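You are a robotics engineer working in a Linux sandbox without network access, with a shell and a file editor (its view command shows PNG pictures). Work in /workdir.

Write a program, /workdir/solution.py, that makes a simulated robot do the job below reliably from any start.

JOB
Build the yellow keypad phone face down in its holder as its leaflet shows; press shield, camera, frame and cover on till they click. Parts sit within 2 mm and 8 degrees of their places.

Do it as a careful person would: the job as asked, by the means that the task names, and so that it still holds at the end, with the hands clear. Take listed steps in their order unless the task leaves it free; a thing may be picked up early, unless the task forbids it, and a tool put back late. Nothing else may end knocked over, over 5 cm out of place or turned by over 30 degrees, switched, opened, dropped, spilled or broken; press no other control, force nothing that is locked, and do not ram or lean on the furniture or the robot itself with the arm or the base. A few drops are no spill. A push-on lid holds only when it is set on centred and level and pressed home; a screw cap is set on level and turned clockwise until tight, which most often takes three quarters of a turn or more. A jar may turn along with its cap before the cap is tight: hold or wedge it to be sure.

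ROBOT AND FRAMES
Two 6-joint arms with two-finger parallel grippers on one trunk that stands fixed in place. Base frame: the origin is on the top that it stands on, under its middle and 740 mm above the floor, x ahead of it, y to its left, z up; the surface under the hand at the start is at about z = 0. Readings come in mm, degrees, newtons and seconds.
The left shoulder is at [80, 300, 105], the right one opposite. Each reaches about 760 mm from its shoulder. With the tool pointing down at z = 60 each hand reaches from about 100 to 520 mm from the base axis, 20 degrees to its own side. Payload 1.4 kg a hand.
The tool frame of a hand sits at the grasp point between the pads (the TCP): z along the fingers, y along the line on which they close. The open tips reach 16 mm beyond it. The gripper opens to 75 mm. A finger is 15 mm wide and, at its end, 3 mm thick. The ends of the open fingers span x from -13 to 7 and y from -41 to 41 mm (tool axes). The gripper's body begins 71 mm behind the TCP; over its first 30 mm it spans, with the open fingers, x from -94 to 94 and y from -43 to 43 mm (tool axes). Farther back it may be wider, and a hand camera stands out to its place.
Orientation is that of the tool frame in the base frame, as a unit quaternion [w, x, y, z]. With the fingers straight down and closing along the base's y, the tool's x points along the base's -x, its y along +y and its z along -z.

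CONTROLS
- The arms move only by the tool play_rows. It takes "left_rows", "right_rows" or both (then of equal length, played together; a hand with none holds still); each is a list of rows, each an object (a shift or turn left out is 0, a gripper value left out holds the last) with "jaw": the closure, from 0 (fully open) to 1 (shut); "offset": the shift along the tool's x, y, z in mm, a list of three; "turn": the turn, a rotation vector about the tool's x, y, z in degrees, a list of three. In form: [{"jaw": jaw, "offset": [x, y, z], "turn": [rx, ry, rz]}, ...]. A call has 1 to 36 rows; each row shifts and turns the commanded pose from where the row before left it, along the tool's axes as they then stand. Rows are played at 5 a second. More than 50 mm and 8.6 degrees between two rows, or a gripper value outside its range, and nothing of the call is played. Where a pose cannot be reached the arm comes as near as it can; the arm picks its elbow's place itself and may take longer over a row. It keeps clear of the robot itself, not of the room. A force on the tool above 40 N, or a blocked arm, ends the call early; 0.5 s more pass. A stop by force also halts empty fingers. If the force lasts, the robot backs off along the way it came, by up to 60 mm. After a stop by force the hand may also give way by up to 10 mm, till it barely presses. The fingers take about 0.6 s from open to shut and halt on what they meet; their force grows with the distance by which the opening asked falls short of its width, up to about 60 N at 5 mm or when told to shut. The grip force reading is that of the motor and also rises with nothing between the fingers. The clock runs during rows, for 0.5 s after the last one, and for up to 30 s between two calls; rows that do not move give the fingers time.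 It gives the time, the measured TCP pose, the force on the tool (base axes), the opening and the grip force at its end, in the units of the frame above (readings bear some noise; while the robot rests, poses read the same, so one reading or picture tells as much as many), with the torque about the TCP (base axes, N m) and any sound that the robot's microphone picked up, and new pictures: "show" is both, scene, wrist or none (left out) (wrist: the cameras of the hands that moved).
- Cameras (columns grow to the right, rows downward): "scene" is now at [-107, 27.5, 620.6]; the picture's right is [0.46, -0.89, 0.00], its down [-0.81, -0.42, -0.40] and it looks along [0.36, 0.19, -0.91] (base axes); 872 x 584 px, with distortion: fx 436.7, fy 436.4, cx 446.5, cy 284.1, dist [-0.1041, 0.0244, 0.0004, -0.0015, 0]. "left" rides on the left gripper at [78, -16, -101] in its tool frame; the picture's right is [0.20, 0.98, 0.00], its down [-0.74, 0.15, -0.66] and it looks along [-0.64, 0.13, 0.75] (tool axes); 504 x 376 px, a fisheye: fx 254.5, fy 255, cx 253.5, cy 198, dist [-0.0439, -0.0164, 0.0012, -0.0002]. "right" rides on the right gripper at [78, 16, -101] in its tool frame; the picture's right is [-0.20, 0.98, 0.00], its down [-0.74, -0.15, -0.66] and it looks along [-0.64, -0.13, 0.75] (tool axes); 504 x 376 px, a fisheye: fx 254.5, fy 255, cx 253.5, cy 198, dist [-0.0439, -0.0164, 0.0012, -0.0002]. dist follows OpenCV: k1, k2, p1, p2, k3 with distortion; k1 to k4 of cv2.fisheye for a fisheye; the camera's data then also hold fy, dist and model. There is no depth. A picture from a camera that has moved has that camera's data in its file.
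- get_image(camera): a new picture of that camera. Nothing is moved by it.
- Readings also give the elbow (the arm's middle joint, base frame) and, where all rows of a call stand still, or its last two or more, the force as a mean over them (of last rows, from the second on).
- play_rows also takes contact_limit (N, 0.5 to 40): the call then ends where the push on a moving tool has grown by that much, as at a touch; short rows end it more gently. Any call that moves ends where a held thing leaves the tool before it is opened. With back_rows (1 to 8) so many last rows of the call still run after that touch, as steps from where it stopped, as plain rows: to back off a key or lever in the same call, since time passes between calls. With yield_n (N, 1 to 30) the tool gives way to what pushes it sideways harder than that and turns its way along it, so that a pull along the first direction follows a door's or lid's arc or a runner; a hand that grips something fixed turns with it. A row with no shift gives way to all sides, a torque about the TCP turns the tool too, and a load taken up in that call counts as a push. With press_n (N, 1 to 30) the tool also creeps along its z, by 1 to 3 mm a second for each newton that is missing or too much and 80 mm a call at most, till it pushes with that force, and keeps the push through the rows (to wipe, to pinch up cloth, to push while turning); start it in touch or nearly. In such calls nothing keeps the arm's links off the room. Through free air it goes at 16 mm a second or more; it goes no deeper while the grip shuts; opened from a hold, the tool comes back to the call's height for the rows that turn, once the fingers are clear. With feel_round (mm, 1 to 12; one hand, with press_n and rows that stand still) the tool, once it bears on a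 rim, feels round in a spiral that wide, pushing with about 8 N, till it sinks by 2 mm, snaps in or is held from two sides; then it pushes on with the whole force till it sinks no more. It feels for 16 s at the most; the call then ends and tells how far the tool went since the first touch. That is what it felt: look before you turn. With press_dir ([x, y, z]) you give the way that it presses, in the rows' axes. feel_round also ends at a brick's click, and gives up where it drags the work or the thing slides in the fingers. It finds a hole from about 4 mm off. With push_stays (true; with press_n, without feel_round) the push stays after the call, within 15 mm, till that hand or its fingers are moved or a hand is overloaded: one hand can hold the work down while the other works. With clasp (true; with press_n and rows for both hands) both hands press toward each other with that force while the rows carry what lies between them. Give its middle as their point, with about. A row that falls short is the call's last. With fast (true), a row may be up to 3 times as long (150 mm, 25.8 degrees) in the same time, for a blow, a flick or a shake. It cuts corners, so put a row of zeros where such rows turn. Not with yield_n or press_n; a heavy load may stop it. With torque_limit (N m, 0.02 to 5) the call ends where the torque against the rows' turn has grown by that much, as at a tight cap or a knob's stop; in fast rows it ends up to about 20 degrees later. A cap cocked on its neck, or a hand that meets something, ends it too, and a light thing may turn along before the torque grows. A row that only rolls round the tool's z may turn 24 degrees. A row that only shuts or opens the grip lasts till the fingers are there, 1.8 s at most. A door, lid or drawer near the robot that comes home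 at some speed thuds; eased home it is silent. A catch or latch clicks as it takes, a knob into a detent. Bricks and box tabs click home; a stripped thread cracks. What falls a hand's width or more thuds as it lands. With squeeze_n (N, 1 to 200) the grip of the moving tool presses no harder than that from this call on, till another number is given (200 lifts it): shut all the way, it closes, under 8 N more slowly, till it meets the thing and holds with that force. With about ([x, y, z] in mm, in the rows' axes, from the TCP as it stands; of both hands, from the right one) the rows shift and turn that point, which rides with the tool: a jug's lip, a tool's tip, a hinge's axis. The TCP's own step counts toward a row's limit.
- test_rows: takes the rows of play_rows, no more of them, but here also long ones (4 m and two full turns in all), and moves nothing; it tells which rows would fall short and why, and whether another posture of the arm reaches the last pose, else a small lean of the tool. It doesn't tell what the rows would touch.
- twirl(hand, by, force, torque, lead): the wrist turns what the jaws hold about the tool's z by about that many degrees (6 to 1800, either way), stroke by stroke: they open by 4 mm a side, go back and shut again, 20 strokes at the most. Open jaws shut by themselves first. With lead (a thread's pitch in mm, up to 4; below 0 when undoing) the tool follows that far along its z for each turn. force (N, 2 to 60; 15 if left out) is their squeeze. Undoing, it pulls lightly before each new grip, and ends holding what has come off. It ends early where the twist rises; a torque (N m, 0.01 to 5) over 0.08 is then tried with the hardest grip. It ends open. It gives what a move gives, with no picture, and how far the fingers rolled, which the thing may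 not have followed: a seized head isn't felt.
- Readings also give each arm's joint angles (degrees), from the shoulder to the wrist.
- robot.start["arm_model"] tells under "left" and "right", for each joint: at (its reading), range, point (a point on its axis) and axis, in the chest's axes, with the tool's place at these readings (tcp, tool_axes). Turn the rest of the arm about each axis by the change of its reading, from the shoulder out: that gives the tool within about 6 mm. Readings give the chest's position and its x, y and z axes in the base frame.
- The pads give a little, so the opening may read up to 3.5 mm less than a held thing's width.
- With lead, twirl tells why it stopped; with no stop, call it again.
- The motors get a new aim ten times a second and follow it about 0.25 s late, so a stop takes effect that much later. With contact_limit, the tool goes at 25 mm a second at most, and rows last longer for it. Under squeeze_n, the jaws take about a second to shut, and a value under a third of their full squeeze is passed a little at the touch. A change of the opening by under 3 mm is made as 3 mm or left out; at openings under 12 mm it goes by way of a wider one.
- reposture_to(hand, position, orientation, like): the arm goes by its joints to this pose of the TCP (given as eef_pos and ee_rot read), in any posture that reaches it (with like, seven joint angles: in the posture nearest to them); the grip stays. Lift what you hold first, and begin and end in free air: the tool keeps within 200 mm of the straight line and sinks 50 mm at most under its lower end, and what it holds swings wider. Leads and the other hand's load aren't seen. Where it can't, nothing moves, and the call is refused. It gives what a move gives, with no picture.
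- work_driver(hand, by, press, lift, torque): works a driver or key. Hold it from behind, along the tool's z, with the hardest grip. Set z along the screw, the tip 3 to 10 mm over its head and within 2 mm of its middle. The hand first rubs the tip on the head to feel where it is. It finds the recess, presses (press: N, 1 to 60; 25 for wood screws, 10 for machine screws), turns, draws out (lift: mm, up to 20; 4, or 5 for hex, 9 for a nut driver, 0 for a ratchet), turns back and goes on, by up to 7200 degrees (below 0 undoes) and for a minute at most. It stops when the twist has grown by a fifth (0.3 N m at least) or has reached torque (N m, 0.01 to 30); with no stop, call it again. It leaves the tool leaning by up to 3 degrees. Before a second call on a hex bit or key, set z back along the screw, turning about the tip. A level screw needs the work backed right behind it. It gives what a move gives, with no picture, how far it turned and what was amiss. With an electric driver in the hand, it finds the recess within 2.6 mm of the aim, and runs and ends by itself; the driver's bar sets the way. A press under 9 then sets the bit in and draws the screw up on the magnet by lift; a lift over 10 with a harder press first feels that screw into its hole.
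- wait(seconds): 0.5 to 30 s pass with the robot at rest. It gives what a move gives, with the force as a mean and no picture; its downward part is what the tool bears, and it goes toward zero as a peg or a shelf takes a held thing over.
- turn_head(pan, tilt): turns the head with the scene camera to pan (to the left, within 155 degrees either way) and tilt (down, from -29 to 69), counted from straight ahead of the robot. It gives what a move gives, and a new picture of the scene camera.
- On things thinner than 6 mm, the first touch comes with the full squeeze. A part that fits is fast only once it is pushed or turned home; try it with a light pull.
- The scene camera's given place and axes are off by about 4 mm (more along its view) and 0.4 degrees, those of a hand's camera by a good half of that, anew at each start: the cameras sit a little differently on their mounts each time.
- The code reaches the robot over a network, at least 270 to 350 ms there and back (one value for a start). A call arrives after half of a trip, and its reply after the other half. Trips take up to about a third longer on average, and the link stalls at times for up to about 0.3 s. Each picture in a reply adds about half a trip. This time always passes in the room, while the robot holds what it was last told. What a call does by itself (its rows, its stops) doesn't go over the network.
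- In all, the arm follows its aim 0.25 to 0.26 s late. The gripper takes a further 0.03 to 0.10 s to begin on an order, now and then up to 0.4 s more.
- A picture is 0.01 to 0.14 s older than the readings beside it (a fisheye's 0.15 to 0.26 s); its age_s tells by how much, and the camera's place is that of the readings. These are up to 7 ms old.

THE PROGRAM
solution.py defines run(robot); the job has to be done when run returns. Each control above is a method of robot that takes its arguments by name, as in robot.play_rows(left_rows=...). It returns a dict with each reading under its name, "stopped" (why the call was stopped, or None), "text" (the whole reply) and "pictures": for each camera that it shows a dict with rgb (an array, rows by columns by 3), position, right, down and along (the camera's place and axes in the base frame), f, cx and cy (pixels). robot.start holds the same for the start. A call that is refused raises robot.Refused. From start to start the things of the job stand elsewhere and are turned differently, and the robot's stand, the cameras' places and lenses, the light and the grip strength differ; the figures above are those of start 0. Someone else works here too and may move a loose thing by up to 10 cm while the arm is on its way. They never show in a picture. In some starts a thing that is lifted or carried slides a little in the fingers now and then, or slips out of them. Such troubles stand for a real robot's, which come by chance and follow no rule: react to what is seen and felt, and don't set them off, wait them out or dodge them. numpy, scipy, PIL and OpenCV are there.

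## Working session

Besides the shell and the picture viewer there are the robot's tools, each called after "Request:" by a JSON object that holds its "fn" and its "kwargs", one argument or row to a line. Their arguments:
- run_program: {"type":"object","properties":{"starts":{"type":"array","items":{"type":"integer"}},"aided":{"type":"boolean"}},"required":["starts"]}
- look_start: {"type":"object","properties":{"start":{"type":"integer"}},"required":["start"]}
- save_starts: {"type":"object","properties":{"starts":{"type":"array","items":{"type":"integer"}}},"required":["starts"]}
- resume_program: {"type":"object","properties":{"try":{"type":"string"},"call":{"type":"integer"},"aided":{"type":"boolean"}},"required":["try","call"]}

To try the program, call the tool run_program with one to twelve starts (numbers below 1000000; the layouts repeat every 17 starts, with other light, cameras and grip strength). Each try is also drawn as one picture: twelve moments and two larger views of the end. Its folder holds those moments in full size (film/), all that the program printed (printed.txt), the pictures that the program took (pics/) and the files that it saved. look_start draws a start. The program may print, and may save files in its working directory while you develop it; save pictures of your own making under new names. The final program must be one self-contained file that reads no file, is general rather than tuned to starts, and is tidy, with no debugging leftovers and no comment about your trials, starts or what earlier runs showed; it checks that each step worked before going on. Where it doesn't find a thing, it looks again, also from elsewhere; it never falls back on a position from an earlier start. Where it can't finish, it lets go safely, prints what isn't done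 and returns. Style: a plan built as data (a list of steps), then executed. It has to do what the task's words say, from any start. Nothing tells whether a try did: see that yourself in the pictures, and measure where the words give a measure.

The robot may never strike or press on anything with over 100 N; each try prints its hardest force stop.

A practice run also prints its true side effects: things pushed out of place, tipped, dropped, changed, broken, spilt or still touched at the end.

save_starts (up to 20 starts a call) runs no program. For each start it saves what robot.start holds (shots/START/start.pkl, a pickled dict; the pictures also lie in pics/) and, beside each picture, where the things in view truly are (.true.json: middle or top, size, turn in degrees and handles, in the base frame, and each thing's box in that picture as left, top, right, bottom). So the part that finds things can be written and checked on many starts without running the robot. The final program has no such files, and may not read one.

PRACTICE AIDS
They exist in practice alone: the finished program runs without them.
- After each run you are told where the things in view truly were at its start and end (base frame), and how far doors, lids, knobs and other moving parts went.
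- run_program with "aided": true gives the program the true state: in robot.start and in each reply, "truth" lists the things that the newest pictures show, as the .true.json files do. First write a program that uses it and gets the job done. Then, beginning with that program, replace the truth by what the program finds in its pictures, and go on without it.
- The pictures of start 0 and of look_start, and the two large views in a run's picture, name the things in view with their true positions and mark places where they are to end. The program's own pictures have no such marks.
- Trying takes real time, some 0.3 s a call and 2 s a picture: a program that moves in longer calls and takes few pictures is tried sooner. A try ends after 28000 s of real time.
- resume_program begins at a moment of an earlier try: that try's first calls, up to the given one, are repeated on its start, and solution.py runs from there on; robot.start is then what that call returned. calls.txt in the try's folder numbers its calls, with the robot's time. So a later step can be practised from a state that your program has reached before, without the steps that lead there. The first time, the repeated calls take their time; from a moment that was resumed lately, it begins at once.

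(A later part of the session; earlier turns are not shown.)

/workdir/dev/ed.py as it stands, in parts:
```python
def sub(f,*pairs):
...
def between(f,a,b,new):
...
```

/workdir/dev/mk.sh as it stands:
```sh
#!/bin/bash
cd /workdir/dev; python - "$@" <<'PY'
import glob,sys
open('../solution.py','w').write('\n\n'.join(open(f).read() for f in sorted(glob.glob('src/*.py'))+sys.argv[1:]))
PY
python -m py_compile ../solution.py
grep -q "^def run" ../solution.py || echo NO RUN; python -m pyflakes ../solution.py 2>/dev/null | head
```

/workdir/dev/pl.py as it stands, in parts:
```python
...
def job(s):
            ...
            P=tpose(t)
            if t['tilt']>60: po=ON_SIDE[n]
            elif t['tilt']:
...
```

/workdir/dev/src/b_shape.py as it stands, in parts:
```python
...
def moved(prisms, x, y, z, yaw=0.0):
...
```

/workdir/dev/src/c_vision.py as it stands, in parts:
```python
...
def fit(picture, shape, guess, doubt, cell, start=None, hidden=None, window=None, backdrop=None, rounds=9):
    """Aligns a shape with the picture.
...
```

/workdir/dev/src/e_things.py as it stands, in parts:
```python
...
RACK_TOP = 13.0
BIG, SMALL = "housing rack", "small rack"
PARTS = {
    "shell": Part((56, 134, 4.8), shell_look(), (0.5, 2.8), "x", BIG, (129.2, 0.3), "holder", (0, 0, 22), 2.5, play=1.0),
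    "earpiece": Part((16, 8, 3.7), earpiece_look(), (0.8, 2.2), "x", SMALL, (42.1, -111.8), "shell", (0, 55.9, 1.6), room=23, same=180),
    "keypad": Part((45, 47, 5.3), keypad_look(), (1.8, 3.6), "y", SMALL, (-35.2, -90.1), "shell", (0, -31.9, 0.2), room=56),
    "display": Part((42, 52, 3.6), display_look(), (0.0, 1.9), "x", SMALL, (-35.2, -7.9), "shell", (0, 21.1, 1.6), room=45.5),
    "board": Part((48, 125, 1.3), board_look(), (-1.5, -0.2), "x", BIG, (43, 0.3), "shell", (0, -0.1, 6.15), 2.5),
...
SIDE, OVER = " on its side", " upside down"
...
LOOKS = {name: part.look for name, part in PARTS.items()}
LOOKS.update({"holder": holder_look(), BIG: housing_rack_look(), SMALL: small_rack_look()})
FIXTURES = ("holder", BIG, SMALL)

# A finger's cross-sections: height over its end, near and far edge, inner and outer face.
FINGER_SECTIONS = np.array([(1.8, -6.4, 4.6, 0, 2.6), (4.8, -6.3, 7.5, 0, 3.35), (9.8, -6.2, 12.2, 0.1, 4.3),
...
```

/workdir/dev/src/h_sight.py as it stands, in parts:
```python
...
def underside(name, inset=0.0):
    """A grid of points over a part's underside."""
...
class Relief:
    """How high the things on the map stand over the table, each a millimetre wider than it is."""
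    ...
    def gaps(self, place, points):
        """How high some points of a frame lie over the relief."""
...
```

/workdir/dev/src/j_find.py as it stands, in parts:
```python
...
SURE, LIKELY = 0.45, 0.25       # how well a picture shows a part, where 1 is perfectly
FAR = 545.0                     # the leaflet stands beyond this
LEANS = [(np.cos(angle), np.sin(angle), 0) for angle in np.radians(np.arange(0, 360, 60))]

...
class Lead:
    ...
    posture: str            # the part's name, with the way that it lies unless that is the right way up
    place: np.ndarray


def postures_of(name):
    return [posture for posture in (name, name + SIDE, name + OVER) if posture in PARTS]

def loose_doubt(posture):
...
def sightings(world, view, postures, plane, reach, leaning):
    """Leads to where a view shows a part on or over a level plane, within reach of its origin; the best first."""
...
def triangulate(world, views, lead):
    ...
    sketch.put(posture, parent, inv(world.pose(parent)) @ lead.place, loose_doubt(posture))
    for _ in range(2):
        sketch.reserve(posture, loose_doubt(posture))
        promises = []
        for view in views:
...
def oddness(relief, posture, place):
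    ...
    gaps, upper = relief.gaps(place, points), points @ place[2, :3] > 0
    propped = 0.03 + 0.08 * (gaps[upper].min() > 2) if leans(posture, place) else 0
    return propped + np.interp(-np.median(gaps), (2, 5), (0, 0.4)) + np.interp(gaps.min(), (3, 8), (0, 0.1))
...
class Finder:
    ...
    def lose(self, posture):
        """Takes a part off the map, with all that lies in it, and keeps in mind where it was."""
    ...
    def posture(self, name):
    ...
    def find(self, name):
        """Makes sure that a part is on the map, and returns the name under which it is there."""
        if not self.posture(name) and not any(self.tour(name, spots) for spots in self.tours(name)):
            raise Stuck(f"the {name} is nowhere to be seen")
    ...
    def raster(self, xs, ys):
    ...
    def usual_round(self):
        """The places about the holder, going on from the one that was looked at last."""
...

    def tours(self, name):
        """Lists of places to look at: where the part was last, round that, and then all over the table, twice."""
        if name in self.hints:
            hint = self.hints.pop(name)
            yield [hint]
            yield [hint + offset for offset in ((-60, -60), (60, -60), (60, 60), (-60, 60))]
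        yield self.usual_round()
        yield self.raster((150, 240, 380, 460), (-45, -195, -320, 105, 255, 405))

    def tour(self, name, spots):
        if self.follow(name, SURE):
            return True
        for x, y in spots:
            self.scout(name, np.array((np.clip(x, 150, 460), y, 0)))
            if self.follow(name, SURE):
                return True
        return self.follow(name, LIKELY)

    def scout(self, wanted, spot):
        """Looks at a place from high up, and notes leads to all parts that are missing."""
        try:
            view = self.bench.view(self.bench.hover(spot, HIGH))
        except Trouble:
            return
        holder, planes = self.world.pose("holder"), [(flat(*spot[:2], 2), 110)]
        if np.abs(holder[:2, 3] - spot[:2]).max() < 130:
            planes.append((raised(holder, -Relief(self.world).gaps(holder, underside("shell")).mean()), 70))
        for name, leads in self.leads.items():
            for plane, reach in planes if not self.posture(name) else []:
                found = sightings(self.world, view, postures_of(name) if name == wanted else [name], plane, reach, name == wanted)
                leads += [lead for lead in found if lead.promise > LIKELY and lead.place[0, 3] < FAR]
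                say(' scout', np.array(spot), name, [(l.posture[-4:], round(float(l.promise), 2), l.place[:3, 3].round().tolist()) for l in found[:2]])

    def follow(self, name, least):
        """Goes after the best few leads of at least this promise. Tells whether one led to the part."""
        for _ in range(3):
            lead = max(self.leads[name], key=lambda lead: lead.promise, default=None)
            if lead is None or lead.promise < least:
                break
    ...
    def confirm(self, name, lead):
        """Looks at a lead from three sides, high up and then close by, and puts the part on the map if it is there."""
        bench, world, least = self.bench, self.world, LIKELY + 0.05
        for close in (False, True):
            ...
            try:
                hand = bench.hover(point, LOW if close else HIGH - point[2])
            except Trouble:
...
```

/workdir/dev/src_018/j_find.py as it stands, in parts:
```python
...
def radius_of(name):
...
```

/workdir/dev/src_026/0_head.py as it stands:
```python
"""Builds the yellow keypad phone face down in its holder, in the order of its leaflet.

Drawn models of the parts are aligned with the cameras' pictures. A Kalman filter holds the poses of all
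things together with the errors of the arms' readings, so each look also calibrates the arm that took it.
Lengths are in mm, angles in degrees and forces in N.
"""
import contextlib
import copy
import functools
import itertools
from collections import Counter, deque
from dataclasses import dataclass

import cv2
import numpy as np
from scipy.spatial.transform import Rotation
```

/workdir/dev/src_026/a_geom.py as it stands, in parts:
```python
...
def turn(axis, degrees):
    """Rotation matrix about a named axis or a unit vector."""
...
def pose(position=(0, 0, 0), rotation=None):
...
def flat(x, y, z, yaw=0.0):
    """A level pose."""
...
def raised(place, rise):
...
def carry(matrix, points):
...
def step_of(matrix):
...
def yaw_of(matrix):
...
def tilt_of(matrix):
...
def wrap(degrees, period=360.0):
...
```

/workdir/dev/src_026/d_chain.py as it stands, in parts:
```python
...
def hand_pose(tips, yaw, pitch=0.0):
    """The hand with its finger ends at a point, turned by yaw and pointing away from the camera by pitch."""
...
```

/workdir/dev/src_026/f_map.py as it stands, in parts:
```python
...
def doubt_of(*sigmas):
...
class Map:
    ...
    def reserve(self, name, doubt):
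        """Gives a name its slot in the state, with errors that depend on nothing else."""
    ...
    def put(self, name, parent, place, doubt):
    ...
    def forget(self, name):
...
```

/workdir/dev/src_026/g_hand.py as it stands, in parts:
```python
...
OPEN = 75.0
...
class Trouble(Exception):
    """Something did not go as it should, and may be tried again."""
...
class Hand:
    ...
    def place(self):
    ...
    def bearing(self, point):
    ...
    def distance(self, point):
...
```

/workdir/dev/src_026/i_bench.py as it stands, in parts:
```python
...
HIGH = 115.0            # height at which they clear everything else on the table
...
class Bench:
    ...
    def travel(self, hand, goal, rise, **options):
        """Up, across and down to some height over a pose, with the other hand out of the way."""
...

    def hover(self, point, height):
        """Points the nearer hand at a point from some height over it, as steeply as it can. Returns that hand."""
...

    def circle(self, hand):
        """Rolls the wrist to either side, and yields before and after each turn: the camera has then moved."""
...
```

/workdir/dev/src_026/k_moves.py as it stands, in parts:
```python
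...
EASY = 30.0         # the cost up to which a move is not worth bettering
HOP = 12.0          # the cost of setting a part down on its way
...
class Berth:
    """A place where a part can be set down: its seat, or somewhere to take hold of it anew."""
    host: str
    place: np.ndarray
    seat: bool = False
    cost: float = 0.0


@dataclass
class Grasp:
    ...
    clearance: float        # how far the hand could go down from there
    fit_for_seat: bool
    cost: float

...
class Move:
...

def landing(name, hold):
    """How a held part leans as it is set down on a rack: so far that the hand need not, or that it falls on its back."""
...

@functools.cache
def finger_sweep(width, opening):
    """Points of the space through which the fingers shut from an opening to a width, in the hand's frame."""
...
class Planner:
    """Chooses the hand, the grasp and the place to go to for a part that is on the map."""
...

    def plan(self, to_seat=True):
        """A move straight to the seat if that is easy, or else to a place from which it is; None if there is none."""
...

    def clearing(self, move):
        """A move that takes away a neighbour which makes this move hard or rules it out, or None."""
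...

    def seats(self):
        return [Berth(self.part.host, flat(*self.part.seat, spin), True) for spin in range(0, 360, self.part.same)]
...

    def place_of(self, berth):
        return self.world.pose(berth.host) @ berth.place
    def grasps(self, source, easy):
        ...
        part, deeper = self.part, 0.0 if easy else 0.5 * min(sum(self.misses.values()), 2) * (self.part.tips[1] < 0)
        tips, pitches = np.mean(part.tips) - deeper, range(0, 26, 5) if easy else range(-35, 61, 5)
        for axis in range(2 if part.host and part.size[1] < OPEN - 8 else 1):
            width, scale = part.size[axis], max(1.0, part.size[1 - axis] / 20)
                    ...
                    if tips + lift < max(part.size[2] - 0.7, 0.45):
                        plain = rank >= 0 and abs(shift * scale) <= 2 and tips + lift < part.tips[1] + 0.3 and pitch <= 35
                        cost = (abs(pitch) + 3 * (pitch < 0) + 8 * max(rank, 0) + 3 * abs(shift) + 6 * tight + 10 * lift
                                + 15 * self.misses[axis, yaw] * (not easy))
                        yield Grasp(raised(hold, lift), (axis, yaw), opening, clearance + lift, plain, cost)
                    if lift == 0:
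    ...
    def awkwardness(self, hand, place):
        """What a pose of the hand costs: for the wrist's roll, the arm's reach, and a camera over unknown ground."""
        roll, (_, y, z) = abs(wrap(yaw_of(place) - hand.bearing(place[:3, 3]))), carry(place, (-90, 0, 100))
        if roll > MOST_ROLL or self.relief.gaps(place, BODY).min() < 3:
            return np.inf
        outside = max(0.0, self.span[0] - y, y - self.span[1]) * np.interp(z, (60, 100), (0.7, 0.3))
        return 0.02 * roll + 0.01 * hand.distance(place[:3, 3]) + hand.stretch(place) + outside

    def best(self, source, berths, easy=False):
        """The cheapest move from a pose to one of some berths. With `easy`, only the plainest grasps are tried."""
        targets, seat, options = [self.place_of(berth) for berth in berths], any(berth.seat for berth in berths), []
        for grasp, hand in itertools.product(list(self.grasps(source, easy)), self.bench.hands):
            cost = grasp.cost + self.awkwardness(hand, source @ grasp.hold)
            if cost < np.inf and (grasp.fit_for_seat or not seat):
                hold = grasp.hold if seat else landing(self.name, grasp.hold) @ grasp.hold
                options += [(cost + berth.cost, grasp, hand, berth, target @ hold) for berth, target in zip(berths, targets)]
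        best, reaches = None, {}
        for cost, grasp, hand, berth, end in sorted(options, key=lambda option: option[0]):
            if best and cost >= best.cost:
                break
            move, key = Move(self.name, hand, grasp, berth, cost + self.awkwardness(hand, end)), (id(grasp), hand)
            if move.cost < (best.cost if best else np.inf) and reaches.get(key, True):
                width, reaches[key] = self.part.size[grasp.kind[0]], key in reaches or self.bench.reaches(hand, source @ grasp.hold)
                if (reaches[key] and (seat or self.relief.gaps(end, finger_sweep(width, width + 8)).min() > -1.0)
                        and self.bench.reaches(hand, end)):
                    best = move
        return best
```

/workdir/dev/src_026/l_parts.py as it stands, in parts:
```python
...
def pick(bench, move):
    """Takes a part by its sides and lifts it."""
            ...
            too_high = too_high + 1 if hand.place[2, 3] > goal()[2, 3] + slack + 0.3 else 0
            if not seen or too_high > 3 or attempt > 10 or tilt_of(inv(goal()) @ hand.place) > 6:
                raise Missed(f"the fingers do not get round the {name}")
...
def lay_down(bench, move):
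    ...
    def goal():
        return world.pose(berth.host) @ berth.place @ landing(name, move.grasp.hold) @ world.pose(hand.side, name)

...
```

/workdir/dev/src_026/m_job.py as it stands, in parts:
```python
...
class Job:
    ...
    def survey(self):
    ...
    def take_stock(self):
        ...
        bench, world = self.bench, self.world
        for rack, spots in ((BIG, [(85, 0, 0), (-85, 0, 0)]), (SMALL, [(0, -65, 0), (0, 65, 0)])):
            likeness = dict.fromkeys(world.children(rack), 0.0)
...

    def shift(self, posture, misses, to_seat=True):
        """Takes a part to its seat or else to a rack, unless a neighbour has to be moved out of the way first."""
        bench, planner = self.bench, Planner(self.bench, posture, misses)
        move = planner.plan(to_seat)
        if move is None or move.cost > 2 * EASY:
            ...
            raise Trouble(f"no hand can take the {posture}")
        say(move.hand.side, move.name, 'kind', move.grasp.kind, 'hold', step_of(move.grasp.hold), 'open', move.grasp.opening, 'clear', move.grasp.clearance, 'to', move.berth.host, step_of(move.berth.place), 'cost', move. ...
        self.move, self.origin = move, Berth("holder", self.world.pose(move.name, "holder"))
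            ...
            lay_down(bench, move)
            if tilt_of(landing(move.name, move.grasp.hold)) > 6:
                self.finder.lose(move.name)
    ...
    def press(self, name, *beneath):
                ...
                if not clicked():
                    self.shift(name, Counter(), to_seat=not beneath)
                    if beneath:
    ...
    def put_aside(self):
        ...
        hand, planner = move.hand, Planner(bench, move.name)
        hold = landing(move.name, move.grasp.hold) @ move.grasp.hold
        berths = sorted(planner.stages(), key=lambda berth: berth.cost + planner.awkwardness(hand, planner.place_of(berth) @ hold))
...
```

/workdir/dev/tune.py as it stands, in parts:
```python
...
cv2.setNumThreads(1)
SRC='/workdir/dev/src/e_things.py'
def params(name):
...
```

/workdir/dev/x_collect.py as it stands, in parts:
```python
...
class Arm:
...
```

View /workdir/tmp/a.png

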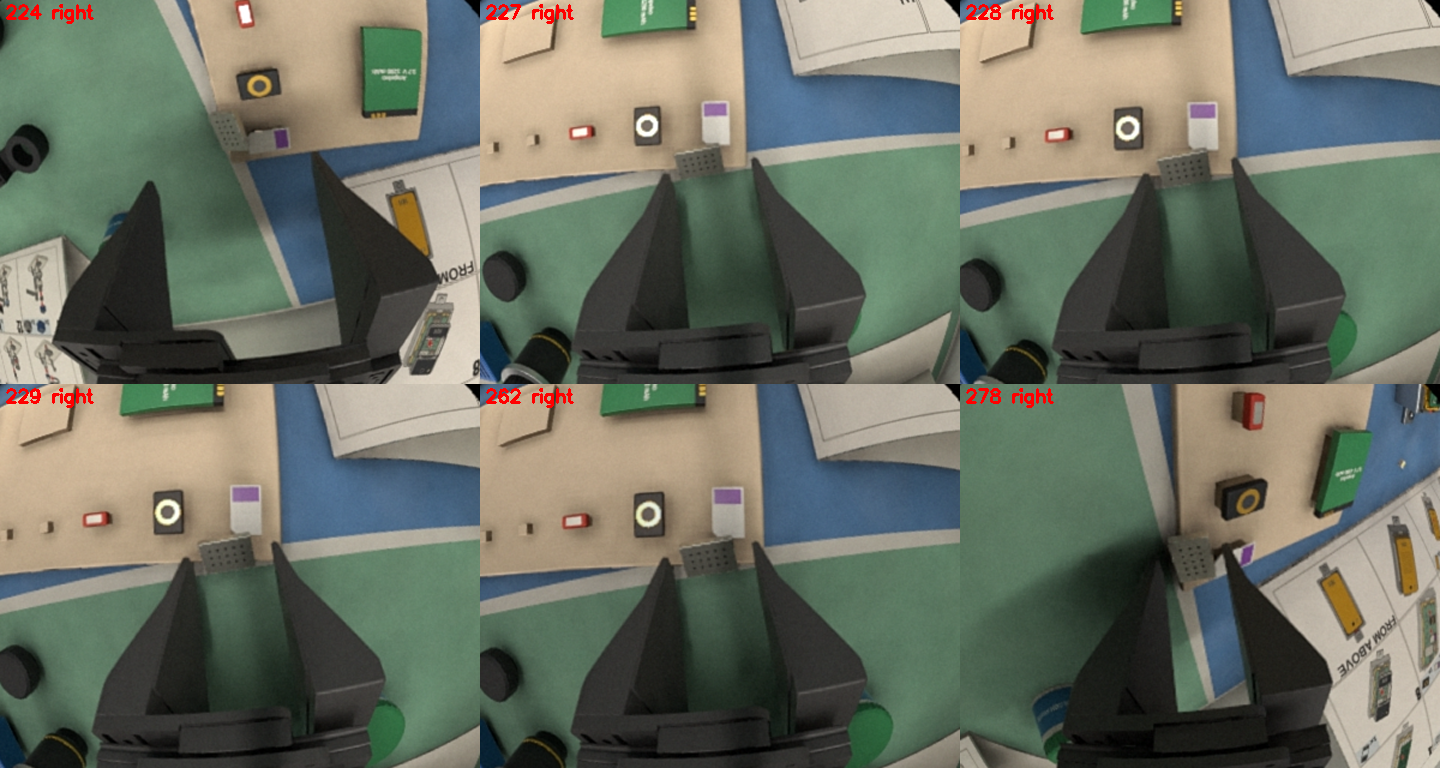

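```bash
cd /workdir/dev; python - <<'E'
from ed import *
sub('k_moves.py',
'''    """A place where a part can be set down: its seat, or somewhere to take hold of it anew."""
    host: str
    place: np.ndarray
    seat: bool = False
    cost: float = 0.0
''','''    """A place where a part can be set down: its seat, or somewhere to take hold of it anew."""
    host: str
    place: np.ndarray
    seat: bool = False
    tip: float = 0.0        # by how much the part is tipped over as it is set down
    cost: float = 0.0
''',
"    fit_for_seat: bool\n","    final: bool             # whether it will do for seating or tipping the part\n")
between('k_moves.py','def landing','@functools.cache','''def landing(name, hold, tip):
    """How a held part leans as it is set down on a rack: tipped on purpose, or else so far that the hand need not lean."""
    pitch = np.degrees(np.arcsin(hold[2, 0]))
    if tip:
        lean = turn("x" if name.endswith(SIDE) else hold[:3, 1], -tip)
    else:
        lean = turn(hold[:3, 1], pitch - np.clip(pitch, -5, 30))
    return pose((0, 0, -(underside(name) @ lean[2]).min() - min(0.0, lean[2, 2]) * PARTS[name].size[2]), lean)


''')
between('k_moves.py','    def plan(','    def clearing','''    def plan(self, final=True):
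        """A move straight to a goal if that is easy, or else to a place from which it is; None if there is none."""
        source = self.world.pose(self.name)
        direct = self.best(source, self.goals(self.spaces())) if final else None
        if direct and direct.cost < EASY * (1 if self.part.host else 3):
            return direct
        return min(filter(None, (direct, self.best(source, self.stages()))), key=lambda move: move.cost, default=None)

''')
between('k_moves.py','    def seats(','    def place_of','''    def goals(self, spaces):
        """The part's seats; or, if it is not the right way up, free places where it is tipped one face further."""
        part = self.part
        if part.host:
            return [Berth(part.host, flat(*part.seat, spin), True) for spin in range(0, 360, part.same)]
        balance = np.degrees(np.arctan2(min(part.size[:2]), part.size[2]))
        tips = [45] if self.name.endswith(SIDE) else [tip for tip in range(95, 60, -5) if tip > balance + 5]
        return [Berth(space.host, space.place, tip=tip, cost=1.5 * (tips[0] - tip)) for space in spaces for tip in tips]

    def spaces(self):
        """Free places on the racks."""
        part, small, berths = self.part, radius_of(self.name) < 35, []
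        for other in filter(lambda other: other.rack, PARTS.values()):
            spare = min(np.subtract(other.size, part.size)[:2])
            if other.rack == BIG or small and (other is part or spare > (10 if part.tips[0] >= 0 else -4)):
                spot = (*other.slot, 6 if small and other.rack == BIG else RACK_TOP)
                berths += [Berth(other.rack, flat(*spot, yaw)) for yaw in range(0, 360, 45 if small and other.size[0] > 30 else 180)]
        return [berth for berth in berths if self.relief.gaps(self.place_of(berth), underside(self.name, -3)).min() > -1.5]

    def stages(self):
        """Free places on the racks, each with the cost of going on from there to a goal."""
        berths = self.spaces()
        for berth in berths:
            onward = self.best(self.place_of(berth), self.goals([berth]), easy=True)
            berth.cost = HOP + (onward.cost if onward else 200)
        return berths

''')
sub('k_moves.py',
'''        tips, pitches = np.mean(part.tips) - deeper, range(0, 26, 5) if easy else range(-35, 61, 5)
        for axis in range(2 if part.host and part.size[1] < OPEN - 8 else 1):''',
'''        tips, pitches = np.mean(part.tips) - deeper, range(0, 26, 5) if easy and part.host else range(-45, 61, 5)
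        for axis in range(2 if part.size[1] < OPEN - 8 else 1):''',
'''                        plain = rank >= 0 and abs(shift * scale) <= 2 and tips + lift < part.tips[1] + 0.3 and pitch <= 35
''','''                        plain = abs(shift * scale) <= 2 and tips + lift < part.tips[1] + 0.3 and abs(pitch) <= 35
''',
"opening, clearance + lift, plain, cost)","opening, clearance + lift, rank >= 0 and (plain or not part.host), cost)",
'''        """What a pose of the hand costs: for the wrist's roll, the arm's reach, and a camera over unknown ground."""
        roll, (_, y, z) = abs(wrap(yaw_of(place) - hand.bearing(place[:3, 3]))), carry(place, (-90, 0, 100))
''','''        """What a pose of the hand costs: for the wrist's roll, the arm's reach, and the gripper low over unknown ground."""
        roll = abs(wrap(yaw_of(place) - hand.bearing(place[:3, 3])))
''',
'''        outside = max(0.0, self.span[0] - y, y - self.span[1]) * np.interp(z, (60, 100), (0.7, 0.3))
''','''        outside = max(max(0.0, self.span[0] - y, y - self.span[1]) * np.interp(z, (60, 100), (0.7, 0.25))
                      for _, y, z in carry(place, [(-90, 0, 100), (90, 0, 95)]))
''')
between('k_moves.py','    def best(',None,'''    def best(self, source, berths, easy=False):
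        """The cheapest move from a pose to one of some berths. With `easy`, only the plainest grasps are tried."""
        targets, options = [self.place_of(berth) for berth in berths], []
        seat, tips = any(berth.seat for berth in berths), {berth.tip for berth in berths}
        for grasp in self.grasps(source, easy):
            holds = {tip: grasp.hold if seat else landing(self.name, grasp.hold, tip) @ grasp.hold for tip in tips}
            holds = {tip: hold for tip, hold in holds.items() if hold[2, 2] > 0.5 and (grasp.final or not (seat or tip))}
            for hand in self.bench.hands if holds else []:
                cost = grasp.cost + self.awkwardness(hand, source @ grasp.hold)
                options += [(cost + berth.cost, grasp, hand, berth, target @ holds[berth.tip])
                            for berth, target in zip(berths, targets) if berth.tip in holds and cost < np.inf]
        best, reaches = None, {}
        for cost, grasp, hand, berth, end in sorted(options, key=lambda option: option[0]):
            if best and cost >= best.cost:
                break
            key, width = (id(grasp), hand), self.part.size[grasp.kind[0]]
            cost += self.awkwardness(hand, end) if reaches.get(key, True) else np.inf
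            if cost < (best.cost if best else np.inf):
                reaches[key] = key in reaches or self.bench.reaches(hand, source @ grasp.hold)
                room = seat or self.relief.gaps(end, finger_sweep(width, width + 8)).min() > -1.0
                if reaches[key] and room and self.bench.reaches(hand, end):
                    best = Move(self.name, hand, grasp, berth, cost)
        return best
''')
sub('l_parts.py',"landing(name, move.grasp.hold) @","landing(name, move.grasp.hold, berth.tip) @",
'''            if not seen or too_high > 3 or attempt > 10''','''            blocked = too_high > 3 or attempt and hand.place[2, 3] > goal()[2, 3] + 6
            if not seen or blocked or attempt > 10''')
sub('m_job.py',"if tilt_of(landing(move.name, move.grasp.hold)) > 6:","if not PARTS[move.name].host or tilt_of(landing(move.name, move.grasp.hold, 0)) > 6:",
"hold = landing(move.name, move.grasp.hold) @ move.grasp.hold","hold = landing(move.name, move.grasp.hold, 0) @ move.grasp.hold",
"def shift(self, posture, misses, to_seat=True):","def shift(self, posture, misses, final=True):",
'''Takes a part to its seat or else to a rack, unless''','''Takes a part a move nearer to its seat, or just to a rack, unless''',
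"move = planner.plan(to_seat)","move = planner.plan(final)","to_seat=not beneath","final=not beneath",
"step_of(move.berth.place), 'cost'","step_of(move.berth.place), 'tip', move.berth.tip, 'cost'")
between('i_bench.py','    def hover','    def circle','''    def hover(self, point, height, roll=0):
        """Points the nearer hand at a point from some height over it, as steeply as it can. Returns that hand."""
        for hand in sorted(self.hands, key=lambda hand: hand.distance(point) - 60 * (hand is self.active)):
            for pitch in (0, 5, 10, -10, 15, 20, -20, 25, 30, 35, 40):
                goal = hand_pose(point, hand.bearing(point), pitch) @ flat(0, 0, height / np.cos(np.radians(pitch)), roll)
                if self.reaches(hand, goal):
                    self.travel(hand, goal, 0, opening=OPEN)
                    return hand
        raise Trouble("no hand gets over that place")

''')
sub('j_find.py','''    place: np.ndarray


def postures_of''','''    place: np.ndarray
    roll: float = 0.0       # of the wrist when it was seen


def postures_of''',
"LEANS = [","ASKANCE = (75, -75)             # rolls of the wrist for looking behind things\nLEANS = [",
"not any(self.tour(name, spots) for spots in self.tours(name))","not any(self.tour(name, *tour) for tour in self.tours(name))")
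between('j_find.py','    def tours(','    def follow','''    def tours(self, name):
        """Places to look at, and rolls of the wrist: where the part was last, round that, and then all over the table."""
        if name in self.hints:
            hint = self.hints.pop(name)
            yield [hint], [0]
            yield [hint + offset for offset in ((-60, -60), (60, -60), (60, 60), (-60, 60))], [0]
            yield [hint], ASKANCE
        yield self.usual_round(), [0]
        yield [carry(self.world.pose(rack), spot)[:2] for rack, spots in RACK_HALVES.items() for spot in spots], ASKANCE
        yield self.raster((150, 240, 380, 460), (-45, -195, -320, 105, 255, 405)), [0]
        yield self.usual_round(), ASKANCE

    def tour(self, name, spots, rolls):
        if self.follow(name, SURE):
            return True
        for x, y in spots:
            for roll in rolls:
                self.scout(name, np.array((np.clip(x, 150, 460), y, 0)), roll)
                if self.follow(name, SURE):
                    return True
        return self.follow(name, LIKELY)

    def scout(self, wanted, spot, roll):
        """Looks at a place from high up, and notes leads to all parts that are missing."""
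        try:
            view = self.bench.view(self.bench.hover(spot, HIGH, roll))
        except Trouble:
            return
        holder, planes = self.world.pose("holder"), [(flat(*spot[:2], 2), 110)]
        if np.abs(holder[:2, 3] - spot[:2]).max() < 130:
            planes.append((raised(holder, -Relief(self.world).gaps(holder, underside("shell")).mean()), 70))
        for name, leads in self.leads.items():
            for plane, reach in planes if not self.posture(name) else []:
                found = sightings(self.world, view, postures_of(name) if name == wanted else [name], plane, reach, name == wanted)
                leads += [replace(lead, roll=roll) for lead in found if lead.promise > LIKELY and lead.place[0, 3] < FAR]
                say(' scout', np.array(spot), roll, name, [(l.posture[-4:], round(float(l.promise), 2), l.place[:3, 3].round().tolist()) for l in found[:2]])

''')
sub('j_find.py',"bench, world, least = self.bench, self.world, LIKELY + 0.05","bench, world, least, roll = self.bench, self.world, LIKELY + 0.05, lead.roll",
"LOW if close else HIGH - point[2])","LOW if close else HIGH - point[2], roll)",
'''    for _ in range(2):
        sketch.reserve(posture, loose_doubt(posture))
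''','''    for _ in range(2):
        sketch.reserve(posture, loose_doubt(posture))
''',
"propped = 0.03 + 0.08","propped = 0.04 + 0.08")
sub('0_head.py',"import dataclass","import dataclass, replace")
sub('e_things.py','''FIXTURES = ("holder", BIG, SMALL)
''','''FIXTURES = ("holder", BIG, SMALL)
RACK_HALVES = {BIG: [(85, 0, 0), (-85, 0, 0)], SMALL: [(0, -65, 0), (0, 65, 0)]}
''')
sub('m_job.py',"for rack, spots in ((BIG, [(85, 0, 0), (-85, 0, 0)]), (SMALL, [(0, -65, 0), (0, 65, 0)])):","for rack, spots in RACK_HALVES.items():")
E
sed -i 's/po=ON_SIDE\[n\]/po=n+SIDE/' pl.py; time python pl.py; python cf.py 026_start14 "i in (374,377)"; for s in 0 1 8 14; do grep -v "   see" ../runs/026_start$s/lines.txt | sed -n '/gauge/,/fit shell/p' | cut -c1-150; done
```

```text
0: motor:lx p25 o12 z4.3 c38 | lamp:rx p25 o12 z4.0 c70 ->s[-35. -90.] 4s | lamp:lx p0 o12 z1.2 c7 | sim:lx p35 o12 z2.4 c64 | speaker:ly p35 o12 z4.9 c48
1: earpiece:rx p-20 o12 z3.1 c64 ->s[-35.  -8.] 3s | earpiece:rx p15 o12 z3.2 c24 | display:lx p30 o6 z4.9 c58 | lamp:rx p0 o12 z1.2 c55 ->s[-35. -90.] 3s | lamp:rx p15 o12 z2.9 c27
2: display:ry p60 o12 z6.5 c94 ->s[-35.  -8.] 4s | display:lx p0 o12 z0.9 c9 | motor:lx p20 o12 z3.8 c32 | sim:lx p35 o12 z2.4 c55 | speaker:ly p35 o12 z4.9 c47
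3: board:rx p25 o12 z1.9 c40 | frame:lx p15 o12 z3.3 c58 ->h[129.   0.] | frame:rx p5 o12 z2.2 c19 | cover:lx p15 o12 z4.2 c58 ->h[129.   0.] | cover:rx p5 o12 z3.1 c19
4: earpiece:rx p0 o12 z1.5 c42 ->s[-35.  -8.] | earpiece:rx p15 o12 z3.2 c25 | display:ry p-30 o12 z3.2 c67 ->s[-35.  -8.] | display:rx p5 o12 z1.5 c17 | lamp:rx p30 o12 z4.4 c43 3s
5: board:lx p0 o12 z-0.8 c29 ->h[129.   0.] | board:rx p0 o12 z-0.8 c10 | lamp:ry p-20 o12 z2.8 c73 ->s[-35. -90.] 4s | lamp:rx p5 o12 z1.8 c18 | frame:lx p0 o12 z1.6 c28 ->h[129.   0.] | frame:rx p0 o12 z1.6 c10 | cover:lx p0 o12 z2.5 c28 ->h[129.   0.] | cover:rx p0 o12 z2.5 c10
6: display:rx p-15 o12 z2.1 c33 | board:rx p30 o12 z2.3 c45 | shield:rx p0 o12 z0.9 c44 2s | frame:lx p35 o12 z5.3 c68 | cover:lx p35 o12 z6.2 c70
7: shield:ly p30 o12 z4.1 c47 | lamp:rx p25 o12 z4.0 c37 3s | sim:rx p10 o12 z-0.2 c30 | cover:lx p5 o12 z3.1 c31
8: display:ry p0 o12 z0.9 c29 ->s[-35.  -8.] | display:rx p0 o12 z0.9 c8 | shield:ry p5 o12 z1.5 c36 | lamp:rx p20 o12 z3.4 c32 3s | frame:lx p0 o12 z1.6 c29 ->h[129.   0.] | frame:rx p0 o12 z1.6 c8 | cover:lx p0 o12 z2.5 c28 ->h[129.   0.] | cover:rx p0 o12 z2.5 c8
9: earpiece:rx p-15 o12 z2.7 c60 ->s[-35.  -8.] 2s | earpiece:rx p15 o12 z3.2 c25 | display:lx p15 o12 z2.6 c31 | shield:ry p30 o12 z4.1 c44 | lamp:rx p15 o12 z2.9 c31 2s
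10: display:ly p-35 o12 z3.6 c69 ->h[129.   0.] | display:lx p0 o12 z0.9 c8 | motor:lx p25 o12 z4.3 c37 | lamp:ly p0 o12 z1.2 c28 ->h[129.   0.] | lamp:lx p0 o12 z1.2 c7 | sim:lx p35 o12 z2.4 c61 2s | speaker:ly p35 o12 z4.9 c47
11: display:ry p25 o12 z3.7 c68 ->s[-35.  -8.] | display:rx p5 o12 z1.5 c17 | sim:ry p0 o12 z-1.3 c31
12: display:ry p0 o12 z0.9 c51 ->s[-35.  -8.] | display:rx p0 o12 z0.9 c7 | frame:lx p0 o12 z1.6 c28 ->h[129.   0.] | frame:rx p0 o12 z1.6 c8 | cover:lx p0 o12 z2.5 c28 ->h[129.   0.] | cover:rx p0 o12 z2.5 c8
13: shield:ry p0 o12 z0.9 c59 ->s[-35. -90.] | shield:ly p0 o12 z0.9 c8 | sim:ly p25 o12 z1.4 c38 | speaker:ly p15 o12 z2.9 c33
14: display:ly p0 o12 z0.9 c32 ->h[129.   0.] | display:rx p0 o12 z0.9 c9 | shield:ry p0 o12 z0.9 c32 | lamp on its side:rx p20 o12 z5.7 c54 ->s[ 42. -76.] | lamp:rx p0 o12 z1.2 c8 | frame:lx p0 o12 z1.6 c28 ->h[129.   0.] | frame:rx p0 o12 z1.6 c9 | cover:lx p0 o12 z2.5 c27 ->h[129.   0.] | cover:rx p0 o12 z2.5 c9
15: display:ry p-10 o12 z1.7 c39 ->s[-35.  -8.] | display:rx p0 o12 z0.9 c8 | frame:lx p0 o12 z1.6 c29 ->h[129.   0.] | frame:rx p0 o12 z1.6 c8 | cover:lx p0 o12 z2.5 c28 ->h[129.   0.] | cover:rx p0 o12 z2.5 c8
16: display:rx p0 o12 z0.9 c64 ->s[-35.  -8.] | display:rx p5 o12 z1.5 c18 | sim:rx p10 o12 z-0.2 c30
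026_start14 374 TRUE  was lamp on its side 0.68 t2 now lamp on its side 0.74 t2 y-28 d0.9 | truth y151 t90 |n its side -0.12 [ 0.44 -1.54  0.23] [ 154.52  513.97 1846.2 ] 2s
026_start14 377 TRUE  was lamp on its side 0.67 t1 now lamp on its side 0.75 t2 y-30 d1.1 | truth y151 t90 |n its side -0.88 [ 1.06 -1.03 -0.86] [  95.18 2269.08 5329.92] 3s
[11] ===== gauge_fingers
[14]   touch holder [-0.04 -0.7   0.39 -0.02  0.14 -0.  ] [-1.5, 1.5, 1.7]
[14]   feel holder 0.39
[18]   touch board [-0.15  0.2  -0.66  0.26 -0.09  0.16] [-1.7, 0.2, 1.6]
[18]   feel board -0.66
[19] TROUBLE None
[21] ===== fit shell
[12] ===== gauge_fingers
[15]   touch battery [ 0.1   0.49  1.09  0.03 -0.04 -0.  ] [-1.2, -1.1, 2.6]
[15]   feel battery 1.09
[20]   touch holder [-0.48  0.55  0.48 -0.4  -0.21  0.19] [-2.7, -2.2, 0.8]
[20]   feel holder 0.48
[26]   touch board [-0.54 -0.56 -0.31 -0.57  0.24  0.3 ] [-0.9, 0.4, 2.5]
[26]   feel board -0.31
[27] ===== fit shell
[12] ===== gauge_fingers
[18]   touch battery [ 0.65 -0.03  0.61 -0.1  -0.26  0.13] [-0.8, -0.3, 3.3]
[18]   feel battery 0.61
[25]   touch holder [ 0.21  0.28  0.41 -0.73 -0.08 -0.15] [-1.2, -0.2, 3.1]
[25]   feel holder 0.41
[29]   touch board [-0.19 -0.72 -0.38  0.06  0.07 -0.15] [-1.4, -2.0, 1.9]
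[29]   feel board -0.38
[30] TROUBLE None
[36]   touch board [ 0.14 -0.62  0.08 -0.11  0.23 -0.08] [-1.0, 0.4, 2.4]
[36]   feel board 0.08
[37] ===== fit shell
[12] ===== gauge_fingers
[18]   touch battery [-0.   -0.59  0.27  0.07 -0.25  0.07] [0.6, 0.5, 3.8]
[18]   feel battery 0.27
[22]   touch holder [-0.21 -0.23  0.02 -0.26  0.03  0.19] [-2.4, -1.0, 2.9]
[22]   feel holder 0.02
[23] TROUBLE None
[29]   touch board [ 0.59 -1.24 -0.11 -0.08  0.06  0.03] [-1.2, 1.0, 2.6]
[29]   feel board -0.11
[30] ===== fit shell
real	0m53.445s
user	1m40.465s
sys	0m0.829s
```

```bash
cd /workdir/dev; cat > x_flip.py <<'E'
def attempt(job,fn):
    for _ in range(4):
        try: return fn() or True
        except Trouble as t: job.recover(t)
def experiment(robot):
    job=Job(robot); W=job.world
    job.survey(); job.take_stock(); job.gauge_fingers(); job.fit('shell')
    hy=W.pose('holder')[1,3]
    names=min({-130:('camera','shield'),-80:('speaker','earpiece'),-30:('motor','sim'),170:('shield','lamp')}.items(),key=lambda kv:abs(kv[0]-hy))[1]
    for name in names:
        say('=====',name); misses=Counter()
        if name=='sim':
            def down():
                job.finder.find(name); pl=Planner(job.bench,name); m=pl.best(W.pose(name),[b for b in pl.spaces() if b.host==BIG]); job.move=m
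                pick(job.bench,m); lay_down(job.bench,m)
            attempt(job,down)
            def up():
                job.finder.find(name); pl=Planner(job.bench,name,misses); m=pl.best(W.pose(name),[b for b in pl.spaces() if b.host==SMALL]); job.move=m
                say('SIMUP',m.grasp.kind,step_of(m.grasp.hold),m.grasp.clearance)
                try: pick(job.bench,m)
                except Missed: misses[m.grasp.kind]+=1; raise
                lay_down(job.bench,m)
            say('RESULT sim',attempt(job,up),true(name)); continue
        for _ in range(6):
            po=job.finder.find(name); say('STATE',po,true(name))
            if po==name+OVER: break
            fake=name+OVER if po==name else po; pa,pl=W.parents[po],W.places[po]; W.forget(po)
            W.put(fake,pa,pl@flat(0,0,0,180*(fake==po)),doubt_of(.4,.4,.2,.3,.3,1))
            looks=LOOKS[fake]; LOOKS[fake]=LOOKS[po] if fake!=po else moved(looks,0,0,0,180)
            try: job.shift(fake,misses)
            except Trouble as t: job.recover(t)
            LOOKS[fake]=looks
            if fake in W.places: job.finder.lose(fake)
        for _ in range(8):
            po=job.finder.find(name); say('STATE',po,true(name))
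            if po==name: break
            try: job.shift(po,misses)
            except Trouble as t: job.recover(t)
        say('RESULT',name,po,true(name))
        def home():
            job.finder.find(name); pl=Planner(job.bench,name); m=pl.best(W.pose(name),[b for b in pl.spaces() if np.allclose(b.place[:2,3],PARTS[name].slot)]); job.move=m
            if m: pick(job.bench,m); lay_down(job.bench,m)
        if name==names[0]: attempt(job,home)
    job.withdraw()
E
sed -i 's/^CAP=800/CAP=globals().get("CAP",800)/' x_dev.py; echo "CAP=400" >> x_flip.py; ./mk.sh x_dev.py x_flip.py
```

```text
(no output)
```

Request:
{"fn": "run_program", "kwargs": {
  "starts": [3,5,7,13],
  "aided": true
}}

```text
start 3: the program ran to its end; ended at 1292 s after 177 calls; force stops 0; side effects: none; picture: runs/027_start3/film.png
truly, at the start (base frame, mm): front shell middle [370.0, -18.0, 18.0], turned -88.0 degrees; rubber keypad middle [277.0, -243.0, 16.0], turned -91.0 degrees; display module middle [182.0, -55.0, 2.0], turned -36.0 degrees; blue earpiece middle [254.0, -319.0, 15.0], turned -91.0 degrees; circuit board middle [367.0, 68.0, 15.0], turned -88.0 degrees; torch lamp middle [205.0, -221.0, 2.0], turned -97.0 degrees; vibration motor middle [404.0, -321.0, 16.0], turned -91.0 degrees; ringer speaker middle [444.0, -322.0, 15.0], turned -91.0 degrees; sim card middle [482.0, -322.0, 13.0], turned -91.0 degrees; green battery middle [445.0, -245.0, 16.0], turned -91.0 degrees; shield can middle [211.0, -121.0, 2.0], turned -55.0 degrees; square camera middle [329.0, -320.0, 15.0], turned -91.0 degrees; inner frame middle [365.0, 154.0, 18.0], turned -88.0 degrees; battery cover middle [362.0, 240.0, 17.0], turned -88.0 degrees; small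 parts rack middle [367.0, -279.0, 7.0], turned -91.0 degrees; sim tray packet middle [305.0, 375.0, 14.0], turned -15.0 degrees
truly, at the end (base frame, mm): front shell middle [345.0, -130.0, 27.0], turned -90.0 degrees; rubber keypad middle [277.0, -243.0, 16.0], turned -91.0 degrees; display module middle [182.0, -55.0, 2.0], turned -36.0 degrees; blue earpiece middle [254.0, -319.0, 15.0], turned -91.0 degrees; circuit board middle [367.0, 68.0, 15.0], turned -88.0 degrees; torch lamp middle [205.0, -221.0, 2.0], turned -97.0 degrees; vibration motor middle [404.0, -321.0, 16.0], turned -91.0 degrees; ringer speaker middle [444.0, -321.0, 15.0], turned -91.0 degrees; sim card middle [482.0, -322.0, 13.0], turned -91.0 degrees; green battery middle [445.0, -245.0, 16.0], turned -91.0 degrees; shield can middle [211.0, -121.0, 2.0], turned -55.0 degrees; square camera middle [355.0, -243.0, 18.0], turned -92.0 degrees; inner frame middle [365.0, 154.0, 18.0], turned -88.0 degrees; battery cover middle [362.0, 240.0, 17.0], turned -88.0 degrees; small parts rack middle [367.0, -279.0, 7.0], turned -91.0 degrees; clamp nut middle [315.0, -405.0, 12.0], turned -90.0 degrees
Traceback (most recent call last):
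  File "solution.py", line 2229, in run
    try: experiment(robot)
         ~~~~~~~~~~^^^^^^^
  File "solution.py", line 2258, in experiment
    po=job.finder.find(name); say('STATE',po,true(name))
  File "solution.py", line 1523, in find
    raise Stuck(f"the {name} is nowhere to be seen")
<run_path>.Stuck: the camera is nowhere to be seen

calls 178 troubles 0

start 5: the program ran to its end; ended at 1854 s after 196 calls; force stops 0; side effects: none; picture: runs/027_start5/film.png
truly, at the start (base frame, mm): front shell middle [218.0, 36.0, 18.0], turned -100.0 degrees; rubber keypad middle [264.0, -170.0, 16.0], turned -90.0 degrees; display module middle [125.0, -135.0, 2.0], turned -56.0 degrees; blue earpiece middle [242.0, -247.0, 15.0], turned -90.0 degrees; circuit board middle [232.0, 120.0, 15.0], turned -100.0 degrees; torch lamp middle [189.0, -299.0, 2.0], turned -135.0 degrees; vibration motor middle [392.0, -248.0, 16.0], turned -90.0 degrees; ringer speaker middle [432.0, -248.0, 15.0], turned -90.0 degrees; sim card middle [470.0, -248.0, 13.0], turned -90.0 degrees; green battery middle [432.0, -171.0, 16.0], turned -90.0 degrees; shield can middle [252.0, -270.0, 8.0], turned 86.0 degrees; square camera middle [317.0, -248.0, 15.0], turned -90.0 degrees; inner frame middle [247.0, 205.0, 18.0], turned -100.0 degrees; battery cover middle [261.0, 290.0, 17.0], turned -100.0 degrees; clamp nut middle [315.0, -355.0, 12.0], turned -90.0 degrees; small parts rack middle [354.0, -206.0, 7.0], turned -90.0 degrees
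truly, at the end (base frame, mm): front shell middle [345.0, -80.0, 27.0], turned -90.0 degrees; rubber keypad middle [265.0, -170.0, 16.0], turned -90.0 degrees; display module middle [125.0, -135.0, 2.0], turned -56.0 degrees; blue earpiece middle [242.0, -247.0, 15.0], turned -90.0 degrees; circuit board middle [232.0, 121.0, 15.0], turned -100.0 degrees; torch lamp middle [189.0, -299.0, 2.0], turned -135.0 degrees; vibration motor middle [392.0, -248.0, 16.0], turned -90.0 degrees; ringer speaker middle [345.0, -170.0, 21.0], turned 89.0 degrees; sim card middle [470.0, -248.0, 13.0], turned -90.0 degrees; green battery middle [433.0, -171.0, 16.0], turned -90.0 degrees; shield can middle [252.0, -270.0, 8.0], turned 86.0 degrees; square camera middle [317.0, -248.0, 15.0], turned -90.0 degrees; inner frame middle [247.0, 205.0, 18.0], turned -100.0 degrees; battery cover middle [261.0, 290.0, 17.0], turned -100.0 degrees; small parts rack middle [354.0, -206.0, 7.0], turned -90.0 degrees; sim tray packet middle [305.0, 425.0, 14.0], turned -15.0 degrees
Traceback (most recent call last):
  File "solution.py", line 2229, in run
    try: experiment(robot)
         ~~~~~~~~~~^^^^^^^
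  File "solution.py", line 2258, in experiment
    po=job.finder.find(name); say('STATE',po,true(name))
  File "solution.py", line 1523, in find
    raise Stuck(f"the {name} is nowhere to be seen")
<run_path>.Stuck: the speaker is nowhere to be seen

calls 197 troubles 0

start 7: the program ran to its end; ended at 705 s after 178 calls; force stops 0; side effects: none; picture: runs/027_start7/film.png
truly, at the start (base frame, mm): front shell middle [302.0, 115.0, 18.0], turned -70.0 degrees; rubber keypad middle [275.0, -130.0, 16.0], turned -90.0 degrees; display module middle [180.0, -50.0, 2.0], turned 91.0 degrees; blue earpiece middle [253.0, -207.0, 15.0], turned -90.0 degrees; circuit board middle [273.0, 196.0, 15.0], turned -70.0 degrees; torch lamp middle [446.0, 8.0, 2.0], turned -40.0 degrees; vibration motor middle [403.0, -207.0, 16.0], turned -90.0 degrees; ringer speaker middle [443.0, -207.0, 15.0], turned -90.0 degrees; sim card middle [481.0, -207.0, 13.0], turned -90.0 degrees; green battery middle [443.0, -130.0, 16.0], turned -90.0 degrees; shield can middle [496.0, 28.0, 2.0], turned 4.0 degrees; square camera middle [328.0, -207.0, 15.0], turned -90.0 degrees; inner frame middle [244.0, 277.0, 18.0], turned -70.0 degrees; battery cover middle [215.0, 358.0, 17.0], turned -70.0 degrees; zoom lens middle [330.0, -372.0, 48.0], turned -90.0 degrees; clamp nut middle [315.0, -305.0, 12.0], turned -90.0 degrees
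truly, at the end (base frame, mm): front shell middle [345.0, -30.0, 27.0], turned -90.0 degrees; rubber keypad middle [275.0, -130.0, 16.0], turned -90.0 degrees; display module middle [180.0, -50.0, 2.0], turned 91.0 degrees; blue earpiece middle [253.0, -207.0, 15.0], turned -90.0 degrees; circuit board middle [273.0, 196.0, 15.0], turned -70.0 degrees; torch lamp middle [446.0, 8.0, 2.0], turned -40.0 degrees; vibration motor middle [403.0, -207.0, 16.0], turned 90.0 degrees; ringer speaker middle [444.0, -207.0, 15.0], turned -90.0 degrees; sim card middle [301.0, 115.0, 6.0], turned -25.0 degrees; green battery middle [443.0, -130.0, 16.0], turned -90.0 degrees; shield can middle [496.0, 28.0, 2.0], turned 4.0 degrees; square camera middle [328.0, -207.0, 15.0], turned -90.0 degrees; inner frame middle [244.0, 277.0, 18.0], turned -70.0 degrees; battery cover middle [215.0, 358.0, 17.0], turned -70.0 degrees; housing rack middle [258.0, 237.0, 7.0], turned -70.0 degrees; sim tray packet middle [305.0, 475.0, 14.0], turned -15.0 degrees
ine 2229, in run
    try: experiment(robot)
         ~~~~~~~~~~^^^^^^^
  File "solution.py", line 2256, in experiment
    say('RESULT sim',attempt(job,up),true(name)); continue
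                     ~~~~~~~^^^^^^^^
  File "solution.py", line 2236, in attempt
    try: return fn() or True
                ~~^^
  File "solution.py", line 2252, in up
    say('SIMUP',m.grasp.kind,step_of(m.grasp.hold),m.grasp.clearance)
                ^^^^^^^
AttributeError: 'NoneType' object has no attribute 'grasp'

calls 179 troubles 0

start 13: the program ran to its end; ended at 1324 s after 307 calls; force stops 1, the hardest at 40 N; side effects: none; picture: runs/027_start13/film.png
truly, at the start (base frame, mm): front shell middle [295.0, 268.0, 18.0], turned -86.0 degrees; rubber keypad middle [204.0, 52.0, 16.0], turned -86.0 degrees; display module middle [466.0, 289.0, 2.0], turned 165.0 degrees; blue earpiece middle [188.0, -27.0, 15.0], turned -86.0 degrees; circuit board middle [289.0, 353.0, 15.0], turned -86.0 degrees; torch lamp middle [290.0, 19.0, 8.0], turned -111.0 degrees; vibration motor middle [337.0, -17.0, 16.0], turned -86.0 degrees; ringer speaker middle [377.0, -14.0, 15.0], turned -86.0 degrees; sim card middle [415.0, -11.0, 13.0], turned -86.0 degrees; green battery middle [372.0, 63.0, 16.0], turned -86.0 degrees; shield can middle [406.0, -118.0, 2.0], turned 31.0 degrees; square camera middle [262.0, -22.0, 15.0], turned -86.0 degrees; inner frame middle [284.0, 439.0, 18.0], turned -86.0 degrees; battery cover middle [278.0, 525.0, 17.0], turned -86.0 degrees; screen bracket middle [425.0, -264.0, 9.0], turned -90.0 degrees; dimmer knob middle [365.0, -242.0, 9.0], turned -90.0 degrees
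truly, at the end (base frame, mm): front shell middle [345.0, 170.0, 27.0], turned -90.0 degrees; rubber keypad middle [204.0, 52.0, 16.0], turned -86.0 degrees; display module middle [466.0, 289.0, 2.0], turned 165.0 degrees; blue earpiece middle [188.0, -27.0, 15.0], turned -86.0 degrees; circuit board middle [289.0, 353.0, 15.0], turned -86.0 degrees; torch lamp middle [289.0, 266.0, 8.0], turned 94.0 degrees; vibration motor middle [337.0, -17.0, 16.0], turned -86.0 degrees; ringer speaker middle [377.0, -14.0, 15.0], turned -86.0 degrees; sim card middle [415.0, -11.0, 13.0], turned -86.0 degrees; green battery middle [372.0, 63.0, 16.0], turned -86.0 degrees; shield can middle [223.0, -25.0, 15.0], turned -85.0 degrees; square camera middle [262.0, -22.0, 15.0], turned -86.0 degrees; inner frame middle [284.0, 439.0, 18.0], turned -86.0 degrees; battery cover middle [278.0, 525.0, 17.0], turned -86.0 degrees; microscope base middle [330.0, -470.0, 20.0], turned -90.0 degrees; housing rack middle [287.0, 396.0, 7.0], turned -86.0 degrees
calls 308 troubles 9
```

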